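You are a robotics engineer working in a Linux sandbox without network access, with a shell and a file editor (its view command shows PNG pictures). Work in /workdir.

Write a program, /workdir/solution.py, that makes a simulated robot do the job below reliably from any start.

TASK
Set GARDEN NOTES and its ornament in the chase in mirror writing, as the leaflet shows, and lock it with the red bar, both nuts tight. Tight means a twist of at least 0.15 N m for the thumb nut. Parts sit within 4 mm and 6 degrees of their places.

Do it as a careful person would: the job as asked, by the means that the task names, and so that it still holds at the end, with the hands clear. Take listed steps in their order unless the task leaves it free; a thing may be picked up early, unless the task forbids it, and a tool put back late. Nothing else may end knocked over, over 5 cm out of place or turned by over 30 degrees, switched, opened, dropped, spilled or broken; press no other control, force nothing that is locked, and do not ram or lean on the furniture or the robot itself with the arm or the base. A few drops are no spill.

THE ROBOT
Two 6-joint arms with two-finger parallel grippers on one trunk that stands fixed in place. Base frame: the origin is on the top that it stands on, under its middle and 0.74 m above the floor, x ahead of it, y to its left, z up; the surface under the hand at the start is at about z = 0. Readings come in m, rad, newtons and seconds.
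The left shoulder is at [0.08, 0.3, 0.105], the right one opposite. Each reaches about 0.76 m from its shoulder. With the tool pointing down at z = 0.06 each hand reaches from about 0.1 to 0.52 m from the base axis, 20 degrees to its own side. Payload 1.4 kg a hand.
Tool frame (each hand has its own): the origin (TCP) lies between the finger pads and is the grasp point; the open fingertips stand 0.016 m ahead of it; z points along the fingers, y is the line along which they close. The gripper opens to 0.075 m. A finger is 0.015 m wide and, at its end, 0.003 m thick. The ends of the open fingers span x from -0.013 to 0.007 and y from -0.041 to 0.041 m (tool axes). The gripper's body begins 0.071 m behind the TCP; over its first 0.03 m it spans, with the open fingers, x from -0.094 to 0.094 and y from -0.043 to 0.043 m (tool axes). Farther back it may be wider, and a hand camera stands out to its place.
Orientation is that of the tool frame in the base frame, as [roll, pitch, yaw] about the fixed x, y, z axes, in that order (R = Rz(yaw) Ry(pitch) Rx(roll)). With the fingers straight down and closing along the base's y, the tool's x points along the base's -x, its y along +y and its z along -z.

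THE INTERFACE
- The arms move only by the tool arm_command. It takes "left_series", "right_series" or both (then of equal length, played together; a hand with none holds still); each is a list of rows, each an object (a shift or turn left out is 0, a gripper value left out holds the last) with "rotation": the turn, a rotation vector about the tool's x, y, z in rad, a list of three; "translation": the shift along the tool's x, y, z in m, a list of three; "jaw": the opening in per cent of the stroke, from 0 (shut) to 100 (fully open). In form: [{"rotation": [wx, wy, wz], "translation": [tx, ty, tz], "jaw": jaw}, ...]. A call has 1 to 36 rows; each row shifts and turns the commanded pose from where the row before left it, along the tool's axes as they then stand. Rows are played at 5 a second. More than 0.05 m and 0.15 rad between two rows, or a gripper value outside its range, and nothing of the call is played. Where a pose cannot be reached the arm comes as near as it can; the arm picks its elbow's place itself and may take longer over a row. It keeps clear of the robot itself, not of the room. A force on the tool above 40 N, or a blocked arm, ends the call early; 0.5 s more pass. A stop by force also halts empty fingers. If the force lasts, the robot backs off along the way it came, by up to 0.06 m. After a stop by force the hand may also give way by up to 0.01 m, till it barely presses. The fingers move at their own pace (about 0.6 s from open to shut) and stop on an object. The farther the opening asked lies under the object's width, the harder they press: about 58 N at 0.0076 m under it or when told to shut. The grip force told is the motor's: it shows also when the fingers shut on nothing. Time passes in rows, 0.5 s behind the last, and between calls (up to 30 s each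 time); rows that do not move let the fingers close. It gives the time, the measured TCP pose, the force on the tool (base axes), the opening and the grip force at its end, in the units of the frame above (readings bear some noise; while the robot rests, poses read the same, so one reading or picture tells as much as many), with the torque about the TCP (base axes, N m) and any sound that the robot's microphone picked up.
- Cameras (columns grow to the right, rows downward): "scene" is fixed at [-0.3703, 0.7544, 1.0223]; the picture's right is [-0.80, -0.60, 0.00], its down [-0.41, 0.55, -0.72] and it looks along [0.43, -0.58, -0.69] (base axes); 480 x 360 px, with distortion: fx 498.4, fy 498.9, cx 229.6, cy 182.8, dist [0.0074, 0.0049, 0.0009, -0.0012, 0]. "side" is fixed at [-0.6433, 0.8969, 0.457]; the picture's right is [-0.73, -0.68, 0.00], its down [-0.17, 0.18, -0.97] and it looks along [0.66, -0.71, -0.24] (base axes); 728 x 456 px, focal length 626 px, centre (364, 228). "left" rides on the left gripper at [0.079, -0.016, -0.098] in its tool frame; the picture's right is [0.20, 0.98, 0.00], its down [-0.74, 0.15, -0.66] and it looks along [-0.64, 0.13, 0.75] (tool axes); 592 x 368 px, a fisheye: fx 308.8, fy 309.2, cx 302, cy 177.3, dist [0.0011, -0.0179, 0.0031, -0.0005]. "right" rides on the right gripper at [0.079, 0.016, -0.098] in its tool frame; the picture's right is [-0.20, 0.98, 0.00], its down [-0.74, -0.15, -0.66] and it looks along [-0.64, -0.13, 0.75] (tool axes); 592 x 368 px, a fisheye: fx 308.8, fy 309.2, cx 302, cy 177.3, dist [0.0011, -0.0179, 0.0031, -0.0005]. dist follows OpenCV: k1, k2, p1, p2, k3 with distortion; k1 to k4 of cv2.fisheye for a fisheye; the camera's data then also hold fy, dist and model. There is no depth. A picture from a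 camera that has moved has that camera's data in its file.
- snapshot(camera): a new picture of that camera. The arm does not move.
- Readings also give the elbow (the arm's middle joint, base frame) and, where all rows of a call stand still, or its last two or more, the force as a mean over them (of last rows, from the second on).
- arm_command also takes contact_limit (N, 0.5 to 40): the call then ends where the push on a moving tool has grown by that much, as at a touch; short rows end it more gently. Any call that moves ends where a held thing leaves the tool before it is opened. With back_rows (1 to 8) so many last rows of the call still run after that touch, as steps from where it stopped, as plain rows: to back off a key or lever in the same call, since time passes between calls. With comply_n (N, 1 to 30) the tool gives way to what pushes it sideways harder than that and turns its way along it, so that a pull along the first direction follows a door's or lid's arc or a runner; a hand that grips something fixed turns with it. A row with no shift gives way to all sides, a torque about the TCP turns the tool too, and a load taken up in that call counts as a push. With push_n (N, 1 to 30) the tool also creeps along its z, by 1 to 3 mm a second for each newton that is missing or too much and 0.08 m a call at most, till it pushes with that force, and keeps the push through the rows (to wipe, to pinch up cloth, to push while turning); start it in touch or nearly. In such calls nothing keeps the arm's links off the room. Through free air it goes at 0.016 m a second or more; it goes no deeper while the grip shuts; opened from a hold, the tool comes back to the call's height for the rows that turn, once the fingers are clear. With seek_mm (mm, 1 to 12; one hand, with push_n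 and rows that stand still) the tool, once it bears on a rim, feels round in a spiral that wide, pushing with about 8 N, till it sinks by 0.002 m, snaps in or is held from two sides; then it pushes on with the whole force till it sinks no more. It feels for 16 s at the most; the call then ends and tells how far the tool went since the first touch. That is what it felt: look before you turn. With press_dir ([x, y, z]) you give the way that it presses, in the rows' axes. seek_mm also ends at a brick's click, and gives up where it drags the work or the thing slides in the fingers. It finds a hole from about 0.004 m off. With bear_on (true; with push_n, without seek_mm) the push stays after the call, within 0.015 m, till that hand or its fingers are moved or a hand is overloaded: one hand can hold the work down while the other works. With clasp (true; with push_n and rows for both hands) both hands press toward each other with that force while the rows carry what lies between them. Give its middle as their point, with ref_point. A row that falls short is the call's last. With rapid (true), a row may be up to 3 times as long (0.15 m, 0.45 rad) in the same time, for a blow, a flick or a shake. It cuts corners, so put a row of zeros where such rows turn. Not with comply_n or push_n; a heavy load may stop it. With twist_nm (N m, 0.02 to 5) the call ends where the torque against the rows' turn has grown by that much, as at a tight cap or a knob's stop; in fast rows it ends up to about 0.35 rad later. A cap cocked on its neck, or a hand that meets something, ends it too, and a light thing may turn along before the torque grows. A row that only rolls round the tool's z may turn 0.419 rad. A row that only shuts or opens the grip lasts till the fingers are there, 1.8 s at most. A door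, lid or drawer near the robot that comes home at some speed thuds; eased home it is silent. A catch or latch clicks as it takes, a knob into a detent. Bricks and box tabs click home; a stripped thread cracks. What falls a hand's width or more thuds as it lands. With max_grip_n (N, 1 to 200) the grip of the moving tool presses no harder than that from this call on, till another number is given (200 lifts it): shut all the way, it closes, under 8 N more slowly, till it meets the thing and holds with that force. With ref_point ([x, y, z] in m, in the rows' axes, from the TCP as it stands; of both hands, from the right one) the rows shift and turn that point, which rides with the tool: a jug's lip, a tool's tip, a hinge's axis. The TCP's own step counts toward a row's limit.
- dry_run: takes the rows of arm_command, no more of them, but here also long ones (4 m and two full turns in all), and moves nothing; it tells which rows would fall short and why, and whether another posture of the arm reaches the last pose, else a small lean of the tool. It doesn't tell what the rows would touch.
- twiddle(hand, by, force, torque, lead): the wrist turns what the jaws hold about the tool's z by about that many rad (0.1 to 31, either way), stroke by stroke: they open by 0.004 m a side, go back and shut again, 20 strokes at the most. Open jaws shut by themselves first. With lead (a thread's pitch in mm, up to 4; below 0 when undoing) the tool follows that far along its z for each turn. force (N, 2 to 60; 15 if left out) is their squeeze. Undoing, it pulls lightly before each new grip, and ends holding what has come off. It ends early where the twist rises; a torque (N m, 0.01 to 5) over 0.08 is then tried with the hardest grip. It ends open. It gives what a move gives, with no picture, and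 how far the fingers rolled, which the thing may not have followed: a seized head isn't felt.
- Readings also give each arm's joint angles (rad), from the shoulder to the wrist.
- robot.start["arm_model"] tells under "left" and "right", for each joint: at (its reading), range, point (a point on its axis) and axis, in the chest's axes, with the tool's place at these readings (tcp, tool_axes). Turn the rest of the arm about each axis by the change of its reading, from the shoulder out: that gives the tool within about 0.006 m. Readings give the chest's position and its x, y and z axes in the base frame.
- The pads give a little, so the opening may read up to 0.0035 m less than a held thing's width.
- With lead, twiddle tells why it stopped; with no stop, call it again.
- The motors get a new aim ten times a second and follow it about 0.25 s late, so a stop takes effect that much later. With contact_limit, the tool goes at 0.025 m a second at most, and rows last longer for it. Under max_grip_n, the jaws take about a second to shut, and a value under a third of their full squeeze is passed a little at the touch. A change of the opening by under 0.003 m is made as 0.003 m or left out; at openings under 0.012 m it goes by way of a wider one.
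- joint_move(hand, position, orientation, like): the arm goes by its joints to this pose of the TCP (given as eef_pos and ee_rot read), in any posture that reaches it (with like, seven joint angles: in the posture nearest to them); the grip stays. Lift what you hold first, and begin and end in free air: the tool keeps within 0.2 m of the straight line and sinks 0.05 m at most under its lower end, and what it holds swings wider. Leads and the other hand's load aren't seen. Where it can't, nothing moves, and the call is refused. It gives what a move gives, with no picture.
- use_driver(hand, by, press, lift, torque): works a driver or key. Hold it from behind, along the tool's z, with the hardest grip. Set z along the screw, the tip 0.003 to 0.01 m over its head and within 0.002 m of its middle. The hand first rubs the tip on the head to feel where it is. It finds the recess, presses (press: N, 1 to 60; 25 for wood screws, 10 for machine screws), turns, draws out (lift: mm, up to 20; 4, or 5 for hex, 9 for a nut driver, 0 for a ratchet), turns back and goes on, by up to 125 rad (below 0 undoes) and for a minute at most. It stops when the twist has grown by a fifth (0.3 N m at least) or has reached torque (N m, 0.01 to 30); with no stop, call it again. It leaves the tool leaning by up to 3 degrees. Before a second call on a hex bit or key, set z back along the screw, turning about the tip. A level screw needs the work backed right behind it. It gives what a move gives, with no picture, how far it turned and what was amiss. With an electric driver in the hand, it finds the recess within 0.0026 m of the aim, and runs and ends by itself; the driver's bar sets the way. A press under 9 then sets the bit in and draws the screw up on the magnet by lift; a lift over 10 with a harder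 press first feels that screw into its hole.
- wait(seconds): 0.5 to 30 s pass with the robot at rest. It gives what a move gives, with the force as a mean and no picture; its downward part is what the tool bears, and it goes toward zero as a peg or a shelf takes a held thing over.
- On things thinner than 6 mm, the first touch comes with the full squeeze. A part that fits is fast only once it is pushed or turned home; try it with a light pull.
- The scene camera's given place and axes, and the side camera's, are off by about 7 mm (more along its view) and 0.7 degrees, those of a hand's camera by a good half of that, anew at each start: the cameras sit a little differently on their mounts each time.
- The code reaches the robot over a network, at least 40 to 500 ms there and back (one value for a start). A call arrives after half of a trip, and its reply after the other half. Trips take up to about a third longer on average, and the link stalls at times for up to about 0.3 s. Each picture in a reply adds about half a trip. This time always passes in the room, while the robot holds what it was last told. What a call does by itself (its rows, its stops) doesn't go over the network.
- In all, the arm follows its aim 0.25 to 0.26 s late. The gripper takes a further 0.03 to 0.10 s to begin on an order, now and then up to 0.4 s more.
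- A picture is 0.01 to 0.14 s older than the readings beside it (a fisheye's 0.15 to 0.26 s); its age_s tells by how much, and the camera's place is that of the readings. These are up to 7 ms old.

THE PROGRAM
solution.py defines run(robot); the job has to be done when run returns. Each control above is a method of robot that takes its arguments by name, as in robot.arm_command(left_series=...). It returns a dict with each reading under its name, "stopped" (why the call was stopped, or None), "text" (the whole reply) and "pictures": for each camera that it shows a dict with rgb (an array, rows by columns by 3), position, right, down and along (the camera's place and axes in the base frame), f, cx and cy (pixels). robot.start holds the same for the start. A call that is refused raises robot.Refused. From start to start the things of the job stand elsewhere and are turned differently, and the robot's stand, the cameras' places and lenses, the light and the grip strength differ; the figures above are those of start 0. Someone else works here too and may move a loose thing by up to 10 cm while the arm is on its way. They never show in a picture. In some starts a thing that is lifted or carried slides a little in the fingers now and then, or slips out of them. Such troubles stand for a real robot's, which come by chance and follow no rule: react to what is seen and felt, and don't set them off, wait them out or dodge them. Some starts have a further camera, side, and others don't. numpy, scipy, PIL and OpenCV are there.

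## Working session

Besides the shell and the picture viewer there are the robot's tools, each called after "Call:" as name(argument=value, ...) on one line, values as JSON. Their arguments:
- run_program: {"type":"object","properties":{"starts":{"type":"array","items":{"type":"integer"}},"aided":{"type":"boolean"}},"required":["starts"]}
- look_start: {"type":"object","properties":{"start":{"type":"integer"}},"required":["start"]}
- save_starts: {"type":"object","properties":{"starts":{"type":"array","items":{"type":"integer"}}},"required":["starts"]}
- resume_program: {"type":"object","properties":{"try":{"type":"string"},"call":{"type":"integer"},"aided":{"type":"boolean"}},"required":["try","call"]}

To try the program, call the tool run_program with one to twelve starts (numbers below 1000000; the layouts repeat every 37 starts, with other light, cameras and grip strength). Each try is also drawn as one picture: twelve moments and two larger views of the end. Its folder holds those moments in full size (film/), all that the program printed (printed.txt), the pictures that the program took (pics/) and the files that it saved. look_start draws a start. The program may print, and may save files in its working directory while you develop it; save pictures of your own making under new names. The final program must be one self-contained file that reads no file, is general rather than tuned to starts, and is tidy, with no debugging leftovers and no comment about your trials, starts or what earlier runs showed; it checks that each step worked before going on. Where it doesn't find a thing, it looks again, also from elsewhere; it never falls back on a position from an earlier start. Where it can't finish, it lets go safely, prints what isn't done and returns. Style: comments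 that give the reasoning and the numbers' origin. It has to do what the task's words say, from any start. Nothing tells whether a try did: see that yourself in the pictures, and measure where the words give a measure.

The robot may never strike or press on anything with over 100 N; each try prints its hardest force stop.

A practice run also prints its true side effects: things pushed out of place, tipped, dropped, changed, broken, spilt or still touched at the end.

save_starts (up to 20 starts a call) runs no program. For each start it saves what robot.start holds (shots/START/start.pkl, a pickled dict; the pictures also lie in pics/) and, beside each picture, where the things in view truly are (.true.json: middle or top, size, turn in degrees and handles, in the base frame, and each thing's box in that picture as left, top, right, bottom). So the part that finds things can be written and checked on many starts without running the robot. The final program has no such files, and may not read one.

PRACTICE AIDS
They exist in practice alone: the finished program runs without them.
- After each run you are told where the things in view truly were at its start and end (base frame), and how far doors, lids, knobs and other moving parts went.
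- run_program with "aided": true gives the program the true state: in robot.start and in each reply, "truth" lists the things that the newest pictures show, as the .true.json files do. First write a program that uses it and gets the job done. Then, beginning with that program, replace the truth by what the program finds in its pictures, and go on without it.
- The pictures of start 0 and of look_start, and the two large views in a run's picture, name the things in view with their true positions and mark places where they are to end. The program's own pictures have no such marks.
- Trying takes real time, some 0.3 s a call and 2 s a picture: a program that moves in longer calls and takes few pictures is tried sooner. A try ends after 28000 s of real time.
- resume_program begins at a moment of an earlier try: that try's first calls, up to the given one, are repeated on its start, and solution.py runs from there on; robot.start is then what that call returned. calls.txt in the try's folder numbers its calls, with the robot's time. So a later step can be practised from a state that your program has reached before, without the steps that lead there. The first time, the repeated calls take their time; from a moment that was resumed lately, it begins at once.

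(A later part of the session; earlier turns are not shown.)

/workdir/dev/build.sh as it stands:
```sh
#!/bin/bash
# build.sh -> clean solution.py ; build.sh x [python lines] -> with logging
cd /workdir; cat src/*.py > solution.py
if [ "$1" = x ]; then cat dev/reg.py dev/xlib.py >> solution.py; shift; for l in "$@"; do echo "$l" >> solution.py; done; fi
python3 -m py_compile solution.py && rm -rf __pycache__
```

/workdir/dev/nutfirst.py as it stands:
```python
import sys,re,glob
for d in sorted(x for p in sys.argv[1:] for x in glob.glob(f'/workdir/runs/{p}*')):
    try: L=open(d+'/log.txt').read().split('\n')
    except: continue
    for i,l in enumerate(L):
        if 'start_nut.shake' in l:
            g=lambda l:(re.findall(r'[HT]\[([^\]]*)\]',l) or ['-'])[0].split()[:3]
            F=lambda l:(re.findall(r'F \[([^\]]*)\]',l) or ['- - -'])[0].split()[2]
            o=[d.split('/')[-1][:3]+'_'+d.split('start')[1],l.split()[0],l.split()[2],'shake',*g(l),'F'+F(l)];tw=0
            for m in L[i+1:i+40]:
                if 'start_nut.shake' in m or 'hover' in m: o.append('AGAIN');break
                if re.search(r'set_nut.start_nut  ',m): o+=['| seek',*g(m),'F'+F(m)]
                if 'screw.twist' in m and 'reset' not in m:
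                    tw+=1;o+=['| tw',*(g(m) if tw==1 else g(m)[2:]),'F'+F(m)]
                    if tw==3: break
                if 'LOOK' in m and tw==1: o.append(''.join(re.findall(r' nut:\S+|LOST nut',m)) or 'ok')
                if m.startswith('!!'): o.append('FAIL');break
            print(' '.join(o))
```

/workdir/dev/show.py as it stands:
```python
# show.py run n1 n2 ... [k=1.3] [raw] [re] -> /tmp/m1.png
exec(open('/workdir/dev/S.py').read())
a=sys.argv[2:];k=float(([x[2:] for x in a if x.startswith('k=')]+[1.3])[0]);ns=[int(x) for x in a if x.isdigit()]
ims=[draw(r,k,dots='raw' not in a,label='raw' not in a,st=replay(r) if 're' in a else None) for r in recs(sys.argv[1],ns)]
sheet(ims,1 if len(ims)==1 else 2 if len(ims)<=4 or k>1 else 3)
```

```bash
cd /workdir; python3 dev/nutfirst.py 028; dev/build.sh x 'CAP=3600'
```

```text
028_196 497 r shake 2.2 0. 8.7 F4 | seek -0.8 -0.9 4.3 F4 | tw -0.6 -0.5 26.3 F-2 ok | tw 25. F0 | tw 26.9 F4
```

Call:
run_program(starts=[205,206,208,209,210,211,212,213,214,215,216,217])

```text
start 205: the program ran to its end; ended at 1800 s after 758 calls; force stops 0; side effects: none; picture: runs/029_start205/film.png
truly, at the start (base frame, m): type chase middle [0.393, -0.141, 0.013], turned -87.0 degrees; spacing stick middle [0.338, 0.157, 0.007], turned 3.0 degrees; letter g block middle [0.201, -0.161, 0.012], turned -149.0 degrees; letter a block middle [0.293, 0.265, 0.012], turned 76.0 degrees; letter r block middle [0.412, -0.295, 0.012], turned 54.0 degrees; letter d block middle [0.388, 0.037, 0.012], turned 59.0 degrees; letter e block middle [0.22, -0.071, 0.012], turned -109.0 degrees; letter n block middle [0.473, -0.342, 0.012], turned 155.0 degrees; spacing stick middle [0.387, 0.208,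 0.007], turned 0.0 degrees; letter n block middle [0.309, 0.025, 0.012], turned -51.0 degrees; letter o block middle [0.319, -0.282, 0.012], turned -85.0 degrees; letter t block middle [0.452, 0.088, 0.012], turned -32.0 degrees; letter e block middle [0.123, -0.096, 0.012], turned -116.0 degrees; letter s block middle [0.327, -0.345, 0.012], turned -125.0 degrees; leaf block middle [0.47, 0.011, 0.012], turned -49.0 degrees; spacing stick middle [0.21, -0.316, 0.007], turned -139.0 degrees
truly, at the end (base frame, m): type chase middle [0.393, -0.141, 0.013], turned -87.0 degrees; spacing stick middle [0.403, -0.141, 0.014], turned -87.0 degrees; letter g block middle [0.433, -0.205, 0.019], turned -87.0 degrees; letter a block middle [0.432, -0.176, 0.019], turned -87.0 degrees; letter r block middle [0.431, -0.148, 0.019], turned -87.0 degrees; letter d block middle [0.429, -0.123, 0.019], turned -87.0 degrees; letter e block middle [0.428, -0.1, 0.019], turned -87.0 degrees; letter n block middle [0.378, -0.205, 0.019], turned 93.0 degrees; spacing stick middle [0.348, -0.143, 0.014], turned 93.0 degrees; letter n block middle [0.427, -0.074, 0.019], turned 93.0 degrees; letter o block middle [0.377, -0.175, 0.019], turned 93.0 degrees; letter t block middle [0.376, -0.149, 0.019], turned -87.0 degrees; letter e block middle [0.375, -0.127, 0.019], turned -87.0 degrees; letter s block middle [0.374, -0.107, 0.019], turned -87.0 degrees; leaf block middle [0.372, -0.079, 0.019], turned -87.0 degrees; spacing stick middle [0.458, -0.138, 0.014], turned 93.0 degrees
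[277] stick: the stick does not lie as it seemed to
[559] bar: something is in the way, 5 mm too high
[566] bar: something is in the way, 5 mm too high
[573] bar: something is in the way, 6 mm too high
[758] The forme is set and locked.

start 206: the program ran to its end; ended at 2181 s after 781 calls; force stops 0; side effects: none; picture: runs/029_start206/film.png
truly, at the start (base frame, m): type chase middle [0.43, -0.01, 0.013], turned -89.0 degrees; spacing stick middle [0.399, 0.169, 0.007], turned -3.0 degrees; letter g block middle [0.433, -0.285, 0.012], turned -60.0 degrees; letter a block middle [0.183, -0.09, 0.012], turned 176.0 degrees; letter r block middle [0.497, -0.276, 0.012], turned 126.0 degrees; letter d block middle [0.513, 0.25, 0.012], turned 0.0 degrees; letter e block middle [0.426, 0.33, 0.012], turned -68.0 degrees; letter n block middle [0.303, -0.125, 0.012], turned -45.0 degrees; spacing stick middle [0.362, 0.237, 0.007], turned 177.0 degrees; letter n block middle [0.26, 0.301, 0.012], turned -90.0 degrees; letter o block middle [0.563, -0.369, 0.012], turned 161.0 degrees; letter t block middle [0.208, 0.25, 0.012], turned -115.0 degrees; letter e block middle [0.157, -0.179, 0.012], turned -22.0 degrees; letter s block middle [0.356, -0.209, 0.012], turned -2.0 degrees; leaf block middle [0.274, 0.058, 0.012], turned -58.0 degrees; spacing stick middle [0.25, -0.306, 0.007], turned 40.0 degrees
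truly, at the end (base frame, m): type chase middle [0.43, -0.01, 0.013], turned -89.0 degrees; spacing stick middle [0.385, -0.011, 0.014], turned -89.0 degrees; letter g block middle [0.468, -0.075, 0.019], turned -89.0 degrees; letter a block middle [0.468, -0.046, 0.019], turned -89.0 degrees; letter r block middle [0.468, -0.018, 0.019], turned -89.0 degrees; letter d block middle [0.468, 0.007, 0.019], turned -89.0 degrees; letter e block middle [0.413, 0.005, 0.019], turned -89.0 degrees; letter n block middle [0.467, 0.056, 0.019], turned -89.0 degrees; spacing stick middle [0.44, -0.009, 0.014], turned 91.0 degrees; letter n block middle [0.413, -0.073, 0.019], turned 91.0 degrees; letter o block middle [0.413, -0.042, 0.019], turned -89.0 degrees; letter t block middle [0.413, -0.017, 0.019], turned -89.0 degrees; letter e block middle [0.467, 0.03, 0.019], turned -89.0 degrees; letter s block middle [0.412, 0.026, 0.019], turned -89.0 degrees; leaf block middle [0.412, 0.054, 0.019], turned -89.0 degrees; spacing stick middle [0.495, -0.008, 0.014], turned -89.0 degrees
[406] bar: the bar does not lie as it seemed to
[506] bar: the chase is not to be found
[546] bar: the chase is not to be found
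[581] bar: the chase is not to be found
[614] bar: the chase is not to be found
[643] bar: the chase is not to be found
[678] bar: the chase is not to be found
[714] bar: the chase is not to be found
[752] bar: the chase is not to be found
dev cap

start 208: the program ran to its end; ended at 1494 s after 611 calls; force stops 0; side effects: none; picture: runs/029_start208/film.png
truly, at the start (base frame, m): type chase middle [0.307, -0.103, 0.013], turned 0.0 degrees; spacing stick middle [0.162, 0.14, 0.007], turned 169.0 degrees; letter g block middle [0.538, -0.3, 0.012], turned 143.0 degrees; letter a block middle [0.375, 0.23, 0.012], turned 60.0 degrees; letter r block middle [0.376, -0.358, 0.012], turned 123.0 degrees; letter d block middle [0.183, 0.054, 0.012], turned 155.0 degrees; letter e block middle [0.365, 0.127, 0.012], turned 104.0 degrees; letter n block middle [0.398, -0.267, 0.012], turned 71.0 degrees; spacing stick middle [0.224, 0.347, 0.007], turned -22.0 degrees; letter n block middle [0.347, 0.071, 0.012], turned 165.0 degrees; letter o block middle [0.456, -0.102, 0.012], turned 64.0 degrees; letter t block middle [0.555, 0.345, 0.012], turned 69.0 degrees; letter e block middle [0.461, 0.037, 0.012], turned -57.0 degrees; letter s block middle [0.339, -0.253, 0.012], turned -36.0 degrees; leaf block middle [0.455, 0.235, 0.012], turned -163.0 degrees; spacing stick middle [0.196, -0.255, 0.007], turned 6.0 degrees
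truly, at the end (base frame, m): type chase middle [0.307, -0.102, 0.013], turned 0.0 degrees; spacing stick middle [0.306, -0.038, 0.014], turned -180.0 degrees; letter g block middle [0.372, -0.065, 0.019], turned 0.0 degrees; letter a block middle [0.343, -0.065, 0.019], turned 0.0 degrees; letter r block middle [0.316, -0.065, 0.019], turned 0.0 degrees; letter d block middle [0.291, -0.065, 0.019], turned 0.0 degrees; letter e block middle [0.268, -0.065, 0.019], turned 0.0 degrees; letter n block middle [0.37, -0.12, 0.019], turned 0.0 degrees; spacing stick middle [0.307, -0.093, 0.014], turned -180.0 degrees; letter n block middle [0.242, -0.065, 0.019], turned 0.0 degrees; letter o block middle [0.339, -0.12, 0.019], turned 0.0 degrees; letter t block middle [0.313, -0.12, 0.019], turned 0.0 degrees; letter e block middle [0.292, -0.12, 0.019], turned 0.0 degrees; letter s block middle [0.271, -0.12, 0.019], turned 0.0 degrees; leaf block middle [0.243, -0.12, 0.019], turned 0.0 degrees; spacing stick middle [0.306, -0.148, 0.014], turned 0.0 degrees
[205] G: the G does not lie as it seemed to
[611] The forme is set and locked.

start 209: the program ran to its end; ended at 1427 s after 602 calls; force stops 0; side effects: none; picture: runs/029_start209/film.png
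truly, at the start (base frame, m): type chase middle [0.375, -0.08, 0.013], turned -90.0 degrees; spacing stick middle [0.256, 0.155, 0.007], turned 78.0 degrees; letter g block middle [0.136, -0.045, 0.012], turned 151.0 degrees; letter a block middle [0.486, 0.076, 0.012], turned -149.0 degrees; letter r block middle [0.221, -0.252, 0.012], turned -103.0 degrees; letter d block middle [0.495, -0.047, 0.012], turned 32.0 degrees; letter e block middle [0.486, 0.132, 0.012], turned 73.0 degrees; letter n block middle [0.151, -0.121, 0.012], turned -141.0 degrees; spacing stick middle [0.368, 0.159, 0.007], turned 82.0 degrees; letter n block middle [0.159, 0.089, 0.012], turned 74.0 degrees; letter o block middle [0.268, -0.328, 0.012], turned -81.0 degrees; letter t block middle [0.536, 0.188, 0.012], turned -26.0 degrees; letter e block middle [0.335, -0.261, 0.012], turned -41.0 degrees; letter s block middle [0.164, -0.341, 0.012], turned -54.0 degrees; leaf block middle [0.405, 0.278, 0.012], turned 19.0 degrees; spacing stick middle [0.387, -0.311, 0.007], turned 87.0 degrees
truly, at the end (base frame, m): type chase middle [0.374, -0.08, 0.013], turned -90.0 degrees; spacing stick middle [0.329, -0.08, 0.014], turned 90.0 degrees; letter g block middle [0.412, -0.145, 0.019], turned -90.0 degrees; letter a block middle [0.412, -0.116, 0.019], turned -90.0 degrees; letter r block middle [0.412, -0.089, 0.019], turned -90.0 degrees; letter d block middle [0.412, -0.064, 0.019], turned -90.0 degrees; letter e block middle [0.357, -0.065, 0.019], turned -90.0 degrees; letter n block middle [0.357, -0.143, 0.019], turned -90.0 degrees; spacing stick middle [0.384, -0.079, 0.014], turned 90.0 degrees; letter n block middle [0.412, -0.015, 0.019], turned 90.0 degrees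; letter o block middle [0.357, -0.113, 0.019], turned 90.0 degrees; letter t block middle [0.357, -0.087, 0.019], turned -90.0 degrees; letter e block middle [0.412, -0.041, 0.019], turned -90.0 degrees; letter s block middle [0.357, -0.045, 0.019], turned -90.0 degrees; leaf block middle [0.357, -0.016, 0.019], turned -90.0 degrees; spacing stick middle [0.439, -0.081, 0.014], turned 90.0 degrees
[439] bar: the bar is not seen on its studs
[602] The forme is set and locked.

start 210: the program ran to its end; ended at 1510 s after 650 calls; force stops 0; side effects: none; picture: runs/029_start210/film.png
truly, at the start (base frame, m): type chase middle [0.386, -0.121, 0.013], turned -94.0 degrees; spacing stick middle [0.247, 0.284, 0.007], turned 179.0 degrees; letter g block middle [0.375, -0.322, 0.012], turned -134.0 degrees; letter a block middle [0.384, 0.158, 0.012], turned -137.0 degrees; letter r block middle [0.216, -0.4, 0.012], turned 173.0 degrees; letter d block middle [0.133, 0.061, 0.012], turned 7.0 degrees; letter e block middle [0.233, 0.169, 0.012], turned -29.0 degrees; letter n block middle [0.28, -0.262, 0.012], turned -139.0 degrees; spacing stick middle [0.322, 0.092, 0.007], turned 8.0 degrees; letter n block middle [0.117, 0.134, 0.012], turned -180.0 degrees; letter o block middle [0.177, -0.114, 0.012], turned 25.0 degrees; letter t block middle [0.458, 0.028, 0.012], turned 56.0 degrees; letter e block middle [0.425, -0.266, 0.012], turned 110.0 degrees; letter s block middle [0.182, -0.286, 0.012], turned -156.0 degrees; leaf block middle [0.342, 0.029, 0.012], turned -71.0 degrees; spacing stick middle [0.475, -0.382, 0.007], turned 72.0 degrees
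truly, at the end (base frame, m): type chase middle [0.386, -0.121, 0.013], turned -94.0 degrees; spacing stick middle [0.341, -0.118, 0.014], turned 86.0 degrees; letter g block middle [0.418, -0.189, 0.019], turned -94.0 degrees; letter a block middle [0.421, -0.16, 0.019], turned -94.0 degrees; letter r block middle [0.422, -0.133, 0.019], turned -94.0 degrees; letter d block middle [0.424, -0.108, 0.019], turned -94.0 degrees; letter e block middle [0.369, -0.105, 0.019], turned -94.0 degrees; letter n block middle [0.428, -0.059, 0.019], turned -94.0 degrees; spacing stick middle [0.396, -0.123, 0.014], turned 86.0 degrees; letter n block middle [0.364, -0.183, 0.019], turned -94.0 degrees; letter o block middle [0.366, -0.153, 0.019], turned 86.0 degrees; letter t block middle [0.368, -0.127, 0.019], turned -94.0 degrees; letter e block middle [0.426, -0.085, 0.019], turned -94.0 degrees; letter s block middle [0.371, -0.085, 0.019], turned -94.0 degrees; leaf block middle [0.373, -0.057, 0.019], turned -94.0 degrees; spacing stick middle [0.451, -0.126, 0.014], turned -94.0 degrees
[438] stick: the stick has slipped
[650] The forme is set and locked.

start 211: the program ran to its end; ended at 1727 s after 645 calls; force stops 0; side effects: none; picture: runs/029_start211/film.png
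truly, at the start (base frame, m): type chase middle [0.395, -0.173, 0.013], turned -94.0 degrees; spacing stick middle [0.343, 0.146, 0.007], turned 4.0 degrees; letter g block middle [0.399, -0.441, 0.012], turned -25.0 degrees; letter a block middle [0.141, 0.068, 0.012], turned 20.0 degrees; letter r block middle [0.133, -0.233, 0.012], turned -16.0 degrees; letter d block middle [0.187, 0.147, 0.012], turned 52.0 degrees; letter e block middle [0.318, 0.094, 0.012], turned 145.0 degrees; letter n block middle [0.288, -0.344, 0.012], turned 139.0 degrees; spacing stick middle [0.4, 0.266, 0.007], turned -170.0 degrees; letter n block middle [0.18, -0.013, 0.012], turned -16.0 degrees; letter o block middle [0.53, -0.467, 0.012], turned -154.0 degrees; letter t block middle [0.495, 0.121, 0.012], turned 74.0 degrees; letter e block middle [0.237, -0.182, 0.012], turned -148.0 degrees; letter s block middle [0.153, -0.109, 0.012], turned 13.0 degrees; leaf block middle [0.547, 0.175, 0.012], turned -151.0 degrees; spacing stick middle [0.208, -0.409, 0.007], turned 80.0 degrees
truly, at the end (base frame, m): type chase middle [0.395, -0.173, 0.013], turned -94.0 degrees; spacing stick middle [0.35, -0.171, 0.014], turned 86.0 degrees; letter g block middle [0.428, -0.241, 0.019], turned -94.0 degrees; letter a block middle [0.43, -0.212, 0.019], turned -94.0 degrees; letter r block middle [0.432, -0.184, 0.019], turned -94.0 degrees; letter d block middle [0.433, -0.159, 0.019], turned -94.0 degrees; letter e block middle [0.378, -0.157, 0.019], turned -94.0 degrees; letter n block middle [0.373, -0.235, 0.019], turned 86.0 degrees; spacing stick middle [0.405, -0.174, 0.014], turned 86.0 degrees; letter n block middle [0.436, -0.11, 0.019], turned 86.0 degrees;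 letter o block middle [0.375, -0.204, 0.019], turned -94.0 degrees; letter t block middle [0.377, -0.179, 0.019], turned -94.0 degrees; letter e block middle [0.435, -0.136, 0.019], turned -94.0 degrees; letter s block middle [0.38, -0.137, 0.019], turned -94.0 degrees; leaf block middle [0.381, -0.109, 0.019], turned -94.0 degrees; spacing stick middle [0.46, -0.177, 0.014], turned 86.0 degrees
[645] The forme is set and locked.

start 212: the program ran to its end; ended at 1400 s after 590 calls; force stops 0; side effects: none; picture: runs/029_start212/film.png
truly, at the start (base frame, m): type chase middle [0.373, -0.007, 0.013], turned -95.0 degrees; spacing stick middle [0.24, 0.213, 0.007], turned -173.0 degrees; letter g block middle [0.335, -0.258, 0.012], turned 109.0 degrees; letter a block middle [0.322, -0.173, 0.012], turned -42.0 degrees; letter r block middle [0.249, -0.218, 0.012], turned -46.0 degrees; letter d block middle [0.394, 0.137, 0.012], turned 14.0 degrees; letter e block middle [0.249, 0.135, 0.012], turned -84.0 degrees; letter n block middle [0.428, -0.196, 0.012], turned 23.0 degrees; spacing stick middle [0.301, 0.309, 0.007], turned 19.0 degrees; letter n block middle [0.157, 0.062, 0.012], turned 16.0 degrees; letter o block middle [0.162, -0.292, 0.012], turned -3.0 degrees; letter t block middle [0.478, 0.186, 0.012], turned 49.0 degrees; letter e block middle [0.386, -0.301, 0.012], turned -170.0 degrees; letter s block middle [0.255, -0.325, 0.012], turned 74.0 degrees; leaf block middle [0.513, 0.297, 0.012], turned 163.0 degrees; spacing stick middle [0.459, -0.317, 0.007], turned 64.0 degrees
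truly, at the end (base frame, m): type chase middle [0.373, -0.007, 0.013], turned -95.0 degrees; spacing stick middle [0.328, -0.003, 0.014], turned 85.0 degrees; letter g block middle [0.405, -0.076, 0.019], turned -95.0 degrees; letter a block middle [0.407, -0.047, 0.019], turned -95.0 degrees; letter r block middle [0.41, -0.019, 0.019], turned -95.0 degrees; letter d block middle [0.412, 0.006, 0.019], turned -95.0 degrees; letter e block middle [0.414, 0.029, 0.019], turned -95.0 degrees; letter n block middle [0.35, -0.069, 0.019], turned 85.0 degrees; spacing stick middle [0.438, -0.012, 0.014], turned -95.0 degrees; letter n block middle [0.416, 0.055, 0.019], turned 85.0 degrees; letter o block middle [0.353, -0.038, 0.019], turned 85.0 degrees; letter t block middle [0.355, -0.012, 0.019], turned -95.0 degrees; letter e block middle [0.357, 0.009, 0.019], turned -95.0 degrees; letter s block middle [0.359, 0.03, 0.019], turned -95.0 degrees; leaf block middle [0.361, 0.058, 0.019], turned -95.0 degrees; spacing stick middle [0.383, -0.008, 0.014], turned 85.0 degrees
[442] bar: the bar is not seen on its studs
[517] bar: the bar does not lie as it seemed to
[538] bar: something is in the way, 10 mm too high
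[545] bar: something is in the way, 10 mm too high
[552] bar: something is in the way, 10 mm too high
[559] bar: something is in the way, 10 mm too high
[566] bar: something is in the way, 10 mm too high
[573] bar: something is in the way, 10 mm too high
[580] bar: something is in the way, 10 mm too high
[587] bar: something is in the way, 10 mm too high
[590] Not done: bar, nut, nut.

start 213: the program ran to its end; ended at 1493 s after 613 calls; force stops 0; side effects: none; picture: runs/029_start213/film.png
truly, at the start (base frame, m): type chase middle [0.316, -0.127, 0.013], turned -91.0 degrees; spacing stick middle [0.314, 0.113, 0.007], turned 9.0 degrees; letter g block middle [0.177, -0.474, 0.012], turned -111.0 degrees; letter a block middle [0.069, 0.059, 0.012], turned 23.0 degrees; letter r block middle [0.243, -0.453, 0.012], turned -142.0 degrees; letter d block middle [0.385, 0.252, 0.012], turned 79.0 degrees; letter e block middle [0.437, -0.147, 0.012], turned -94.0 degrees; letter n block middle [0.408, -0.334, 0.012], turned 5.0 degrees; spacing stick middle [0.189, 0.21, 0.007], turned 8.0 degrees; letter n block middle [0.109, -0.009, 0.012], turned 96.0 degrees; letter o block middle [0.188, -0.403, 0.012], turned -99.0 degrees; letter t block middle [0.443, -0.002, 0.012], turned -67.0 degrees; letter e block middle [0.113, -0.154, 0.012], turned 108.0 degrees; letter s block middle [0.412, -0.428, 0.012], turned -13.0 degrees; leaf block middle [0.506, 0.138, 0.012], turned -122.0 degrees; spacing stick middle [0.257, -0.32, 0.007], turned 87.0 degrees
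truly, at the end (base frame, m): type chase middle [0.316, -0.127, 0.013], turned -91.0 degrees; spacing stick middle [0.326, -0.128, 0.014], turned 89.0 degrees; letter g block middle [0.352, -0.194, 0.019], turned -91.0 degrees; letter a block middle [0.352, -0.165, 0.019], turned -91.0 degrees; letter r block middle [0.353, -0.137, 0.019], turned -91.0 degrees; letter d block middle [0.354, -0.112, 0.019], turned -91.0 degrees; letter e block middle [0.354, -0.089, 0.019], turned -91.0 degrees; letter n block middle [0.355, -0.063, 0.019], turned 89.0 degrees; spacing stick middle [0.271, -0.127, 0.014], turned -91.0 degrees; letter n block middle [0.297, -0.191, 0.019], turned 89.0 degrees; letter o block middle [0.297, -0.16, 0.019], turned 89.0 degrees; letter t block middle [0.298, -0.134, 0.019], turned -91.0 degrees; letter e block middle [0.298, -0.112, 0.019], turned -91.0 degrees; letter s block middle [0.299, -0.092, 0.019], turned -91.0 degrees; leaf block middle [0.3, -0.063, 0.019], turned -91.0 degrees; spacing stick middle [0.381, -0.129, 0.014], turned -91.0 degrees
[536] nut: the nut has slipped
[613] The forme is set and locked.

start 214: the program ran to its end; ended at 1549 s after 642 calls; force stops 0; side effects: none; picture: runs/029_start214/film.png
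truly, at the start (base frame, m): type chase middle [0.429, -0.014, 0.013], turned -91.0 degrees; spacing stick middle [0.385, 0.219, 0.007], turned -5.0 degrees; letter g block middle [0.267, 0.123, 0.012], turned 106.0 degrees; letter a block middle [0.356, 0.145, 0.012], turned -52.0 degrees; letter r block middle [0.344, -0.241, 0.012], turned 126.0 degrees; letter d block middle [0.248, -0.238, 0.012], turned 113.0 degrees; letter e block middle [0.45, 0.298, 0.012], turned -173.0 degrees; letter n block middle [0.446, -0.161, 0.012], turned 67.0 degrees; spacing stick middle [0.514, 0.353, 0.007], turned 177.0 degrees; letter n block middle [0.102, 0.171, 0.012], turned 5.0 degrees; letter o block middle [0.234, -0.124, 0.012], turned 123.0 degrees; letter t block middle [0.441, 0.16, 0.012], turned -171.0 degrees; letter e block middle [0.122, -0.026, 0.012], turned -142.0 degrees; letter s block middle [0.132, -0.117, 0.012], turned 15.0 degrees; leaf block middle [0.284, 0.281, 0.012], turned 7.0 degrees; spacing stick middle [0.374, -0.342, 0.007], turned -166.0 degrees
truly, at the end (base frame, m): type chase middle [0.429, -0.014, 0.013], turned -91.0 degrees; spacing stick middle [0.439, -0.014, 0.014], turned -91.0 degrees; letter g block middle [0.465, -0.081, 0.019], turned -91.0 degrees; letter a block middle [0.466, -0.052, 0.019], turned -91.0 degrees; letter r block middle [0.466, -0.024, 0.019], turned -91.0 degrees; letter d block middle [0.467, 0.001, 0.019], turned -91.0 degrees; letter e block middle [0.412, 0.001, 0.019], turned -91.0 degrees; letter n block middle [0.468, 0.05, 0.019], turned 89.0 degrees; spacing stick middle [0.384, -0.013, 0.014], turned 89.0 degrees; letter n block middle [0.41, -0.077, 0.019], turned 89.0 degrees;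 letter o block middle [0.411, -0.046, 0.019], turned -91.0 degrees; letter t block middle [0.411, -0.021, 0.019], turned -91.0 degrees; letter e block middle [0.467, 0.024, 0.019], turned -91.0 degrees; letter s block middle [0.412, 0.022, 0.019], turned -91.0 degrees; leaf block middle [0.413, 0.05, 0.019], turned -91.0 degrees; spacing stick middle [0.494, -0.016, 0.014], turned -91.0 degrees
[396] The aim could not be set anew: it found no way there; nothing moved
[398] The aim could not be set anew: it found no way there; nothing moved
[399] The aim could not be set anew: it found no way there; nothing moved
[401] The aim could not be set anew: it found no way there; nothing moved
[402] The aim could not be set anew: it found no way there; nothing moved
[404] The aim could not be set anew: it found no way there; nothing moved
[405] The aim could not be set anew: it found no way there; nothing moved
[407] The aim could not be set anew: it found no way there; nothing moved
[408] The aim could not be set anew: it found no way there; nothing moved
[408] N: the right hand stays 23 mm short
[642] The forme is set and locked.

start 215: the program ran to its end; ended at 1805 s after 678 calls; force stops 0; side effects: none; picture: runs/029_start215/film.png
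truly, at the start (base frame, m): type chase middle [0.395, -0.133, 0.013], turned 6.0 degrees; spacing stick middle [0.304, 0.214, 0.007], turned -177.0 degrees; letter g block middle [0.251, -0.245, 0.012], turned 60.0 degrees; letter a block middle [0.46, 0.175, 0.012], turned 154.0 degrees; letter r block middle [0.342, -0.288, 0.012], turned 75.0 degrees; letter d block middle [0.251, 0.107, 0.012], turned 105.0 degrees; letter e block middle [0.365, 0.124, 0.012], turned -173.0 degrees; letter n block middle [0.442, -0.388, 0.012], turned 106.0 degrees; spacing stick middle [0.254, 0.292, 0.007], turned -1.0 degrees; letter n block middle [0.135, 0.081, 0.012], turned -113.0 degrees; letter o block middle [0.205, -0.46, 0.012], turned -44.0 degrees; letter t block middle [0.147, -0.041, 0.012], turned -126.0 degrees; letter e block middle [0.219, -0.312, 0.012], turned -160.0 degrees; letter s block middle [0.322, -0.443, 0.012], turned -2.0 degrees; leaf block middle [0.212, 0.027, 0.012], turned 141.0 degrees; spacing stick middle [0.576, -0.417, 0.007], turned 0.0 degrees
truly, at the end (base frame, m): type chase middle [0.395, -0.133, 0.013], turned 6.0 degrees; spacing stick middle [0.394, -0.123, 0.014], turned -174.0 degrees; letter g block middle [0.456, -0.089, 0.019], turned 6.0 degrees; letter a block middle [0.427, -0.092, 0.019], turned 6.0 degrees; letter r block middle [0.4, -0.095, 0.019], turned 6.0 degrees; letter d block middle [0.375, -0.098, 0.019], turned 6.0 degrees; letter e block middle [0.352, -0.1, 0.019], turned 6.0 degrees; letter n block middle [0.326, -0.103, 0.019], turned 6.0 degrees; spacing stick middle [0.399, -0.178, 0.014], turned 6.0 degrees; letter n block middle [0.46, -0.144, 0.019], turned -174.0 degrees; letter o block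 middle [0.429, -0.147, 0.019], turned 6.0 degrees; letter t block middle [0.403, -0.15, 0.019], turned 6.0 degrees; letter e block middle [0.382, -0.152, 0.019], turned 6.0 degrees; letter s block middle [0.362, -0.154, 0.019], turned 6.0 degrees; leaf block middle [0.334, -0.157, 0.019], turned 6.0 degrees; spacing stick middle [0.387, -0.069, 0.014], turned 6.0 degrees
[78] N: the N does not lie as it seemed to
[678] The forme is set and locked.

start 216: the program ran to its end; ended at 1497 s after 583 calls; force stops 0; side effects: none; picture: runs/029_start216/film.png
truly, at the start (base frame, m): type chase middle [0.375, -0.03, 0.013], turned -90.0 degrees; spacing stick middle [0.376, 0.288, 0.007], turned -180.0 degrees; letter g block middle [0.317, -0.202, 0.012], turned 167.0 degrees; letter a block middle [0.35, 0.204, 0.012], turned -42.0 degrees; letter r block middle [0.359, -0.301, 0.012], turned -61.0 degrees; letter d block middle [0.226, 0.35, 0.012], turned -136.0 degrees; letter e block middle [0.171, -0.048, 0.012], turned -100.0 degrees; letter n block middle [0.387, -0.179, 0.012], turned 50.0 degrees; spacing stick middle [0.381, 0.367, 0.007], turned 26.0 degrees; letter n block middle [0.201, 0.201, 0.012], turned 44.0 degrees; letter o block middle [0.403, 0.143, 0.012], turned 177.0 degrees; letter t block middle [0.463, 0.118, 0.012], turned 0.0 degrees; letter e block middle [0.228, -0.232, 0.012], turned -127.0 degrees; letter s block middle [0.227, -0.139, 0.012], turned 38.0 degrees; leaf block middle [0.594, 0.143, 0.012], turned 103.0 degrees; spacing stick middle [0.395, -0.391, 0.007], turned -158.0 degrees
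truly, at the end (base frame, m): type chase middle [0.375, -0.03, 0.013], turned -90.0 degrees; spacing stick middle [0.439, -0.029, 0.014], turned 90.0 degrees; letter g block middle [0.412, -0.096, 0.019], turned -90.0 degrees; letter a block middle [0.412, -0.067, 0.019], turned -90.0 degrees; letter r block middle [0.412, -0.039, 0.019], turned -90.0 degrees; letter d block middle [0.412, -0.014, 0.019], turned -90.0 degrees; letter e block middle [0.412, 0.009, 0.019], turned -90.0 degrees; letter n block middle [0.357, -0.093, 0.019], turned 90.0 degrees; spacing stick middle [0.384, -0.029, 0.014], turned -90.0 degrees; letter n block middle [0.412, 0.035, 0.019], turned -90.0 degrees; letter o block middle [0.357, -0.063, 0.019], turned 90.0 degrees; letter t block middle [0.357, -0.037, 0.019], turned -90.0 degrees; letter e block middle [0.357, -0.015, 0.019], turned -90.0 degrees; letter s block middle [0.357, 0.006, 0.019], turned -90.0 degrees; leaf block middle [0.357, 0.034, 0.019], turned -90.0 degrees; spacing stick middle [0.329, -0.029, 0.014], turned -90.0 degrees
[583] The forme is set and locked.

start 217: the program ran to its end; ended at 1621 s after 714 calls; force stops 0; side effects: none; picture: runs/029_start217/film.png
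truly, at the start (base frame, m): type chase middle [0.361, -0.036, 0.013], turned -100.0 degrees; spacing stick middle [0.357, 0.238, 0.007], turned -8.0 degrees; letter g block middle [0.205, -0.052, 0.012], turned -180.0 degrees; letter a block middle [0.471, 0.178, 0.012], turned 160.0 degrees; letter r block middle [0.334, -0.271, 0.012], turned 104.0 degrees; letter d block middle [0.497, 0.052, 0.012], turned -23.0 degrees; letter e block middle [0.164, 0.268, 0.012], turned -54.0 degrees; letter n block middle [0.154, -0.263, 0.012], turned 125.0 degrees; spacing stick middle [0.352, 0.311, 0.007], turned -6.0 degrees; letter n block middle [0.494, 0.239, 0.012], turned 154.0 degrees; letter o block middle [0.127, -0.095, 0.012], turned -50.0 degrees; letter t block middle [0.323, 0.144, 0.012], turned -163.0 degrees; letter e block middle [0.252, -0.335, 0.012], turned -20.0 degrees; letter s block middle [0.484, -0.264, 0.012], turned -169.0 degrees; leaf block middle [0.575, 0.266, 0.012], turned -160.0 degrees; spacing stick middle [0.409, -0.3, 0.007], turned 84.0 degrees
truly, at the end (base frame, m): type chase middle [0.361, -0.035, 0.013], turned -101.0 degrees; spacing stick middle [0.371, -0.036, 0.014], turned -101.0 degrees; letter g block middle [0.385, -0.107, 0.019], turned -101.0 degrees; letter a block middle [0.391, -0.078, 0.019], turned -101.0 degrees; letter r block middle [0.396, -0.051, 0.019], turned -101.0 degrees; letter d block middle [0.401, -0.026, 0.019], turned -101.0 degrees; letter e block middle [0.346, -0.018, 0.019], turned -101.0 degrees; letter n block middle [0.332, -0.094, 0.019], turned -101.0 degrees; spacing stick middle [0.317, -0.027, 0.014], turned -101.0 degrees; letter n block middle [0.41, 0.022, 0.019], turned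 79.0 degrees; letter o block middle [0.338, -0.064, 0.019], turned 79.0 degrees; letter t block middle [0.342, -0.039, 0.019], turned -101.0 degrees; letter e block middle [0.405, -0.004, 0.019], turned -101.0 degrees; letter s block middle [0.35, 0.003, 0.019], turned -101.0 degrees; leaf block middle [0.355, 0.03, 0.019], turned -101.0 degrees; spacing stick middle [0.425, -0.047, 0.014], turned -101.0 degrees
[310] leaf: the leaf is not seen in its place
[467] The aim could not be set anew: it found no way there; nothing moved
[714] The forme is set and locked.
```

```bash
cd /workdir; awk '/===== 15/{f=1} f' runs/029_start206/log.txt | cut -c1-190 | head -110 | grep -v "survey.glance.travel\|glance.travel.park"
```

```text
===== 15 bar call 403 t 944 real 1568 moves 1322 pics 152 n 71 cpu 74
TAKE bar left 0 -8  cost 2.9 [119.  105.2] 
404 951 l take.take.travel   lag [ 1 -4  8 -7 -5 -8] F [ 1 -1  1] M-0.03 w35.9 
405 954 l take.take.shake   lag [-2  3 -1 -1 -4  0] F [0 1 0] M0.01 w35.9 
406 LOOK l take.take.confirm 18 chase:38/0.93  LOST bar 
!! bar: the bar does not lie as it seemed to
407 956 l work.free_hand.rise   lag [-1 -2 -4  8 -2  0] F [ 0  0 -1] M0.00 w35.9 
===== 15 bar call 407 t 956 real 1585 moves 1335 pics 154 n 72 cpu 76
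409 LOOK l work.survey.glance 19 chase:14/0.32 bar+:148/0.95   wall-451
411 LOOK l work.survey.glance 19 chase:35/0.77   wall-451
413 LOOK l work.survey.glance 19    wall-451
TAKE bar right 2 -8  cost 2.9 [147.7  46.1] 
414 980 l take.travel.park   lag [  3  -1   4 -11  -6 -17] F [0 0 1] M-0.01 w0.0 
415 981 r travel.aims_for.reset_aim joint_move  lag [0 0 0 0 2 0] F [0 0 0] M-0.03 w45.9 
416 987 r take.take.travel   lag [ 0  2 -1 -6 -7 -8] F [-1 -3  0] M-0.03 w35.9 
417 990 r take.take.shake   lag [ 3  0  2  1 -5  2] F [ 1 -2  0] M-0.02 w35.9 
418 LOOK r take.take.confirm 19    
419 992 r take.take.lower   lag [  1   4   2 -10  -8  -2] F [0 0 1] M-0.03 w35.9 
420 995 r take.settle.shake   lag [-2 -2  0  0 -3  0] F [ 0 -1  0] M0.05 w35.9 
421 997 r fetch.take.take   lag [-2 -2  0  0 -3  0] F [1 0 0] M0.02 w23.2 
422 999 r take.take.rise   lag [-1 -7 -2  8 -1  1] F [ 1  1 -2] M-0.03 w23.2 
423 1002 r bring.carry.travel  H[ 1.6 -1.2 38.3 -0.2 -0.1  0.3] lag [ 0  5 -4 -5  0  7] F [-1 -1 -1] M0.00 w23.2 
424 LOOK r bring.carry.follow 19 chase:55/0.78 bar*:88/0.87 held[-1.  -0.3 -0.9 -0.1 -0.3 -0.3]  
425 1005 r hover.settle.shake  H[ 0.3 -0.4 21.1 -0.3  0.  -0.1] lag [ 0 -2 -1 -1  2  0] F [ 1  1 -1] M-0.01 w23.2 
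426 LOOK r lay_bar.hover.follow 19 chase:56/0.43 bar*:86/0.83 held[-1.3 -0.4 -0.7  0.  -0.4 -0.4]  
428 1012 l travel.aims_for.reset_aim joint_move  lag [ 1  0  0  0 -2  0] F [0 0 0] M0.00 w0.0 
430 LOOK l hover.survey.glance 18    wall-451
432 1027 r travel.aims_for.reset_aim joint_move  lag [ 0 -2  0  5 -2  3] F [2 0 2] M-0.04 w23.2 
434 LOOK r hover.survey.glance 18 bar*:87/0.65 held[-1.3 -0.4 -0.7 -0.  -0.3 -0.7]  wall-452
436 LOOK r hover.survey.glance 18 bar*:87/0.75 held[-1.4 -0.3 -0.5 -0.  -0.3 -0.8]  wall-452
438 1045 l travel.aims_for.reset_aim joint_move  lag [ 0  0  0  0 -1  0] F [-1  0  1] M0.00 w0.0 
440 LOOK l hover.survey.glance 18 stick:28/0.19   wall-452
442 LOOK l hover.survey.glance 18    wall-452
444 LOOK l hover.survey.glance 18    wall-452
446 1071 r travel.aims_for.reset_aim joint_move  lag [-2  1  0  2  1  0] F [ 2 -1  2] M0.00 w23.2 
448 LOOK r hover.survey.glance 18 bar*:87/0.31 held[-1.4 -0.3 -0.5 -0.  -0.3 -0.8]  wall-453
450 LOOK r hover.survey.glance 18 stick:16/0.20 bar*:69/0.36 held[-1.4 -0.3 -0.5 -0.  -0.3 -0.8]  wall-453
452 LOOK r hover.survey.glance 18 bar*:87/0.36 held[-1.4 -0.3 -0.5 -0.  -0.3 -0.8]  wall-452
454 1100 l travel.aims_for.reset_aim joint_move  lag [-2  0  0  0  0  0] F [ 0 -1  1] M0.01 w0.0 
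456 LOOK l hover.survey.glance 18    wall-452
458 1115 r travel.aims_for.reset_aim joint_move  lag [2 0 0 2 0 2] F [1 0 1] M0.00 w23.2 
460 LOOK r hover.survey.glance 18 stick:52/0.32 E:33/0.56 bar*:87/0.30 held[-1.4 -0.3 -0.5 -0.  -0.3 -0.8]  wall-453
462 LOOK r hover.survey.glance 18 stick:49/0.20 bar*:87/0.29 held[-1.4 -0.3 -0.5 -0.  -0.3 -0.8]  wall-452
464 1133 l travel.aims_for.reset_aim joint_move  lag [0 0 0 0 0 0] F [0 1 0] M0.02 w0.0 
466 LOOK l hover.survey.glance 18 stick:46/0.20   wall-452
468 LOOK l hover.survey.glance 18 stick:53/0.20 stick:55/0.20   wall-452
470 LOOK l hover.survey.glance 18 stick:19/0.19 R:30/0.60 stick:42/0.40   wall-452
472 1157 r travel.aims_for.reset_aim joint_move  lag [ 1  0  0  0 -2  1] F [1 0 1] M0.03 w23.2 
474 LOOK r hover.survey.glance 18 stick:57/0.58 bar*:87/0.29 held[-1.4 -0.3 -0.5 -0.  -0.3 -0.8]  wall-453
476 1174 l travel.aims_for.reset_aim joint_move  lag [ 0  0  0  0  0 -2] F [0 0 0] M-0.01 w0.0 
478 LOOK l hover.survey.glance 18 stick:25/0.20 stick:17/0.25   wall-453
480 1181 r travel.aims_for.reset_aim joint_move  lag [ 0  0  1  1 -2  0] F [1 0 2] M0.00 w23.2 
482 LOOK r hover.survey.glance 18 stick:52/0.49 stick:23/0.34 bar*:87/0.27 held[-1.4 -0.3 -0.5 -0.  -0.3 -0.8]  wall-454
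484 1190 l travel.aims_for.reset_aim joint_move  lag [-2  2  0  0  0  1] F [-1  0  0] M-0.01 w0.0 
486 LOOK l hover.survey.glance 18    wall-454
488 LOOK l hover.survey.glance 18    wall-454
490 1214 r travel.aims_for.reset_aim joint_move  lag [ 0 -1  0  0  0  0] F [2 1 2] M0.00 w23.2 
492 LOOK r hover.survey.glance 18 nut:30/0.49 stick:14/0.17 bar*:78/0.34 held[-1.4 -0.3 -0.5 -0.  -0.3 -0.8]  wall-454
494 1227 l travel.aims_for.reset_aim joint_move  lag [2 0 0 0 0 0] F [0 0 1] M-0.03 w0.0 
496 LOOK l hover.survey.glance 18    wall-454
498 1239 r travel.aims_for.reset_aim joint_move  lag [0 0 0 0 0 2] F [1 0 2] M0.01 w23.2 
500 LOOK r hover.survey.glance 18 bar*:87/0.33 held[-1.4 -0.3 -0.5 -0.  -0.3 -0.8]  wall-454
502 LOOK r hover.survey.glance 18 bar*:87/0.29 held[-1.4 -0.3 -0.5 -0.  -0.3 -0.8]  wall-453
504 1259 l travel.aims_for.reset_aim joint_move  lag [0 0 0 0 2 0] F [0 0 0] M-0.01 w0.0 
506 LOOK l hover.survey.glance 18 stick:14/0.43 stick:27/0.20   wall-453
!! bar: the chase is not to be found
507 1271 l carry.travel.park   lag [ 10  -2   3  -1  -8 -17] F [0 1 1] M-0.02 w0.0 
```

```bash
cd /workdir; python3 dev/show.py 029_start206 424 426 440 466 k=1.3
```

```text
(no output)
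```

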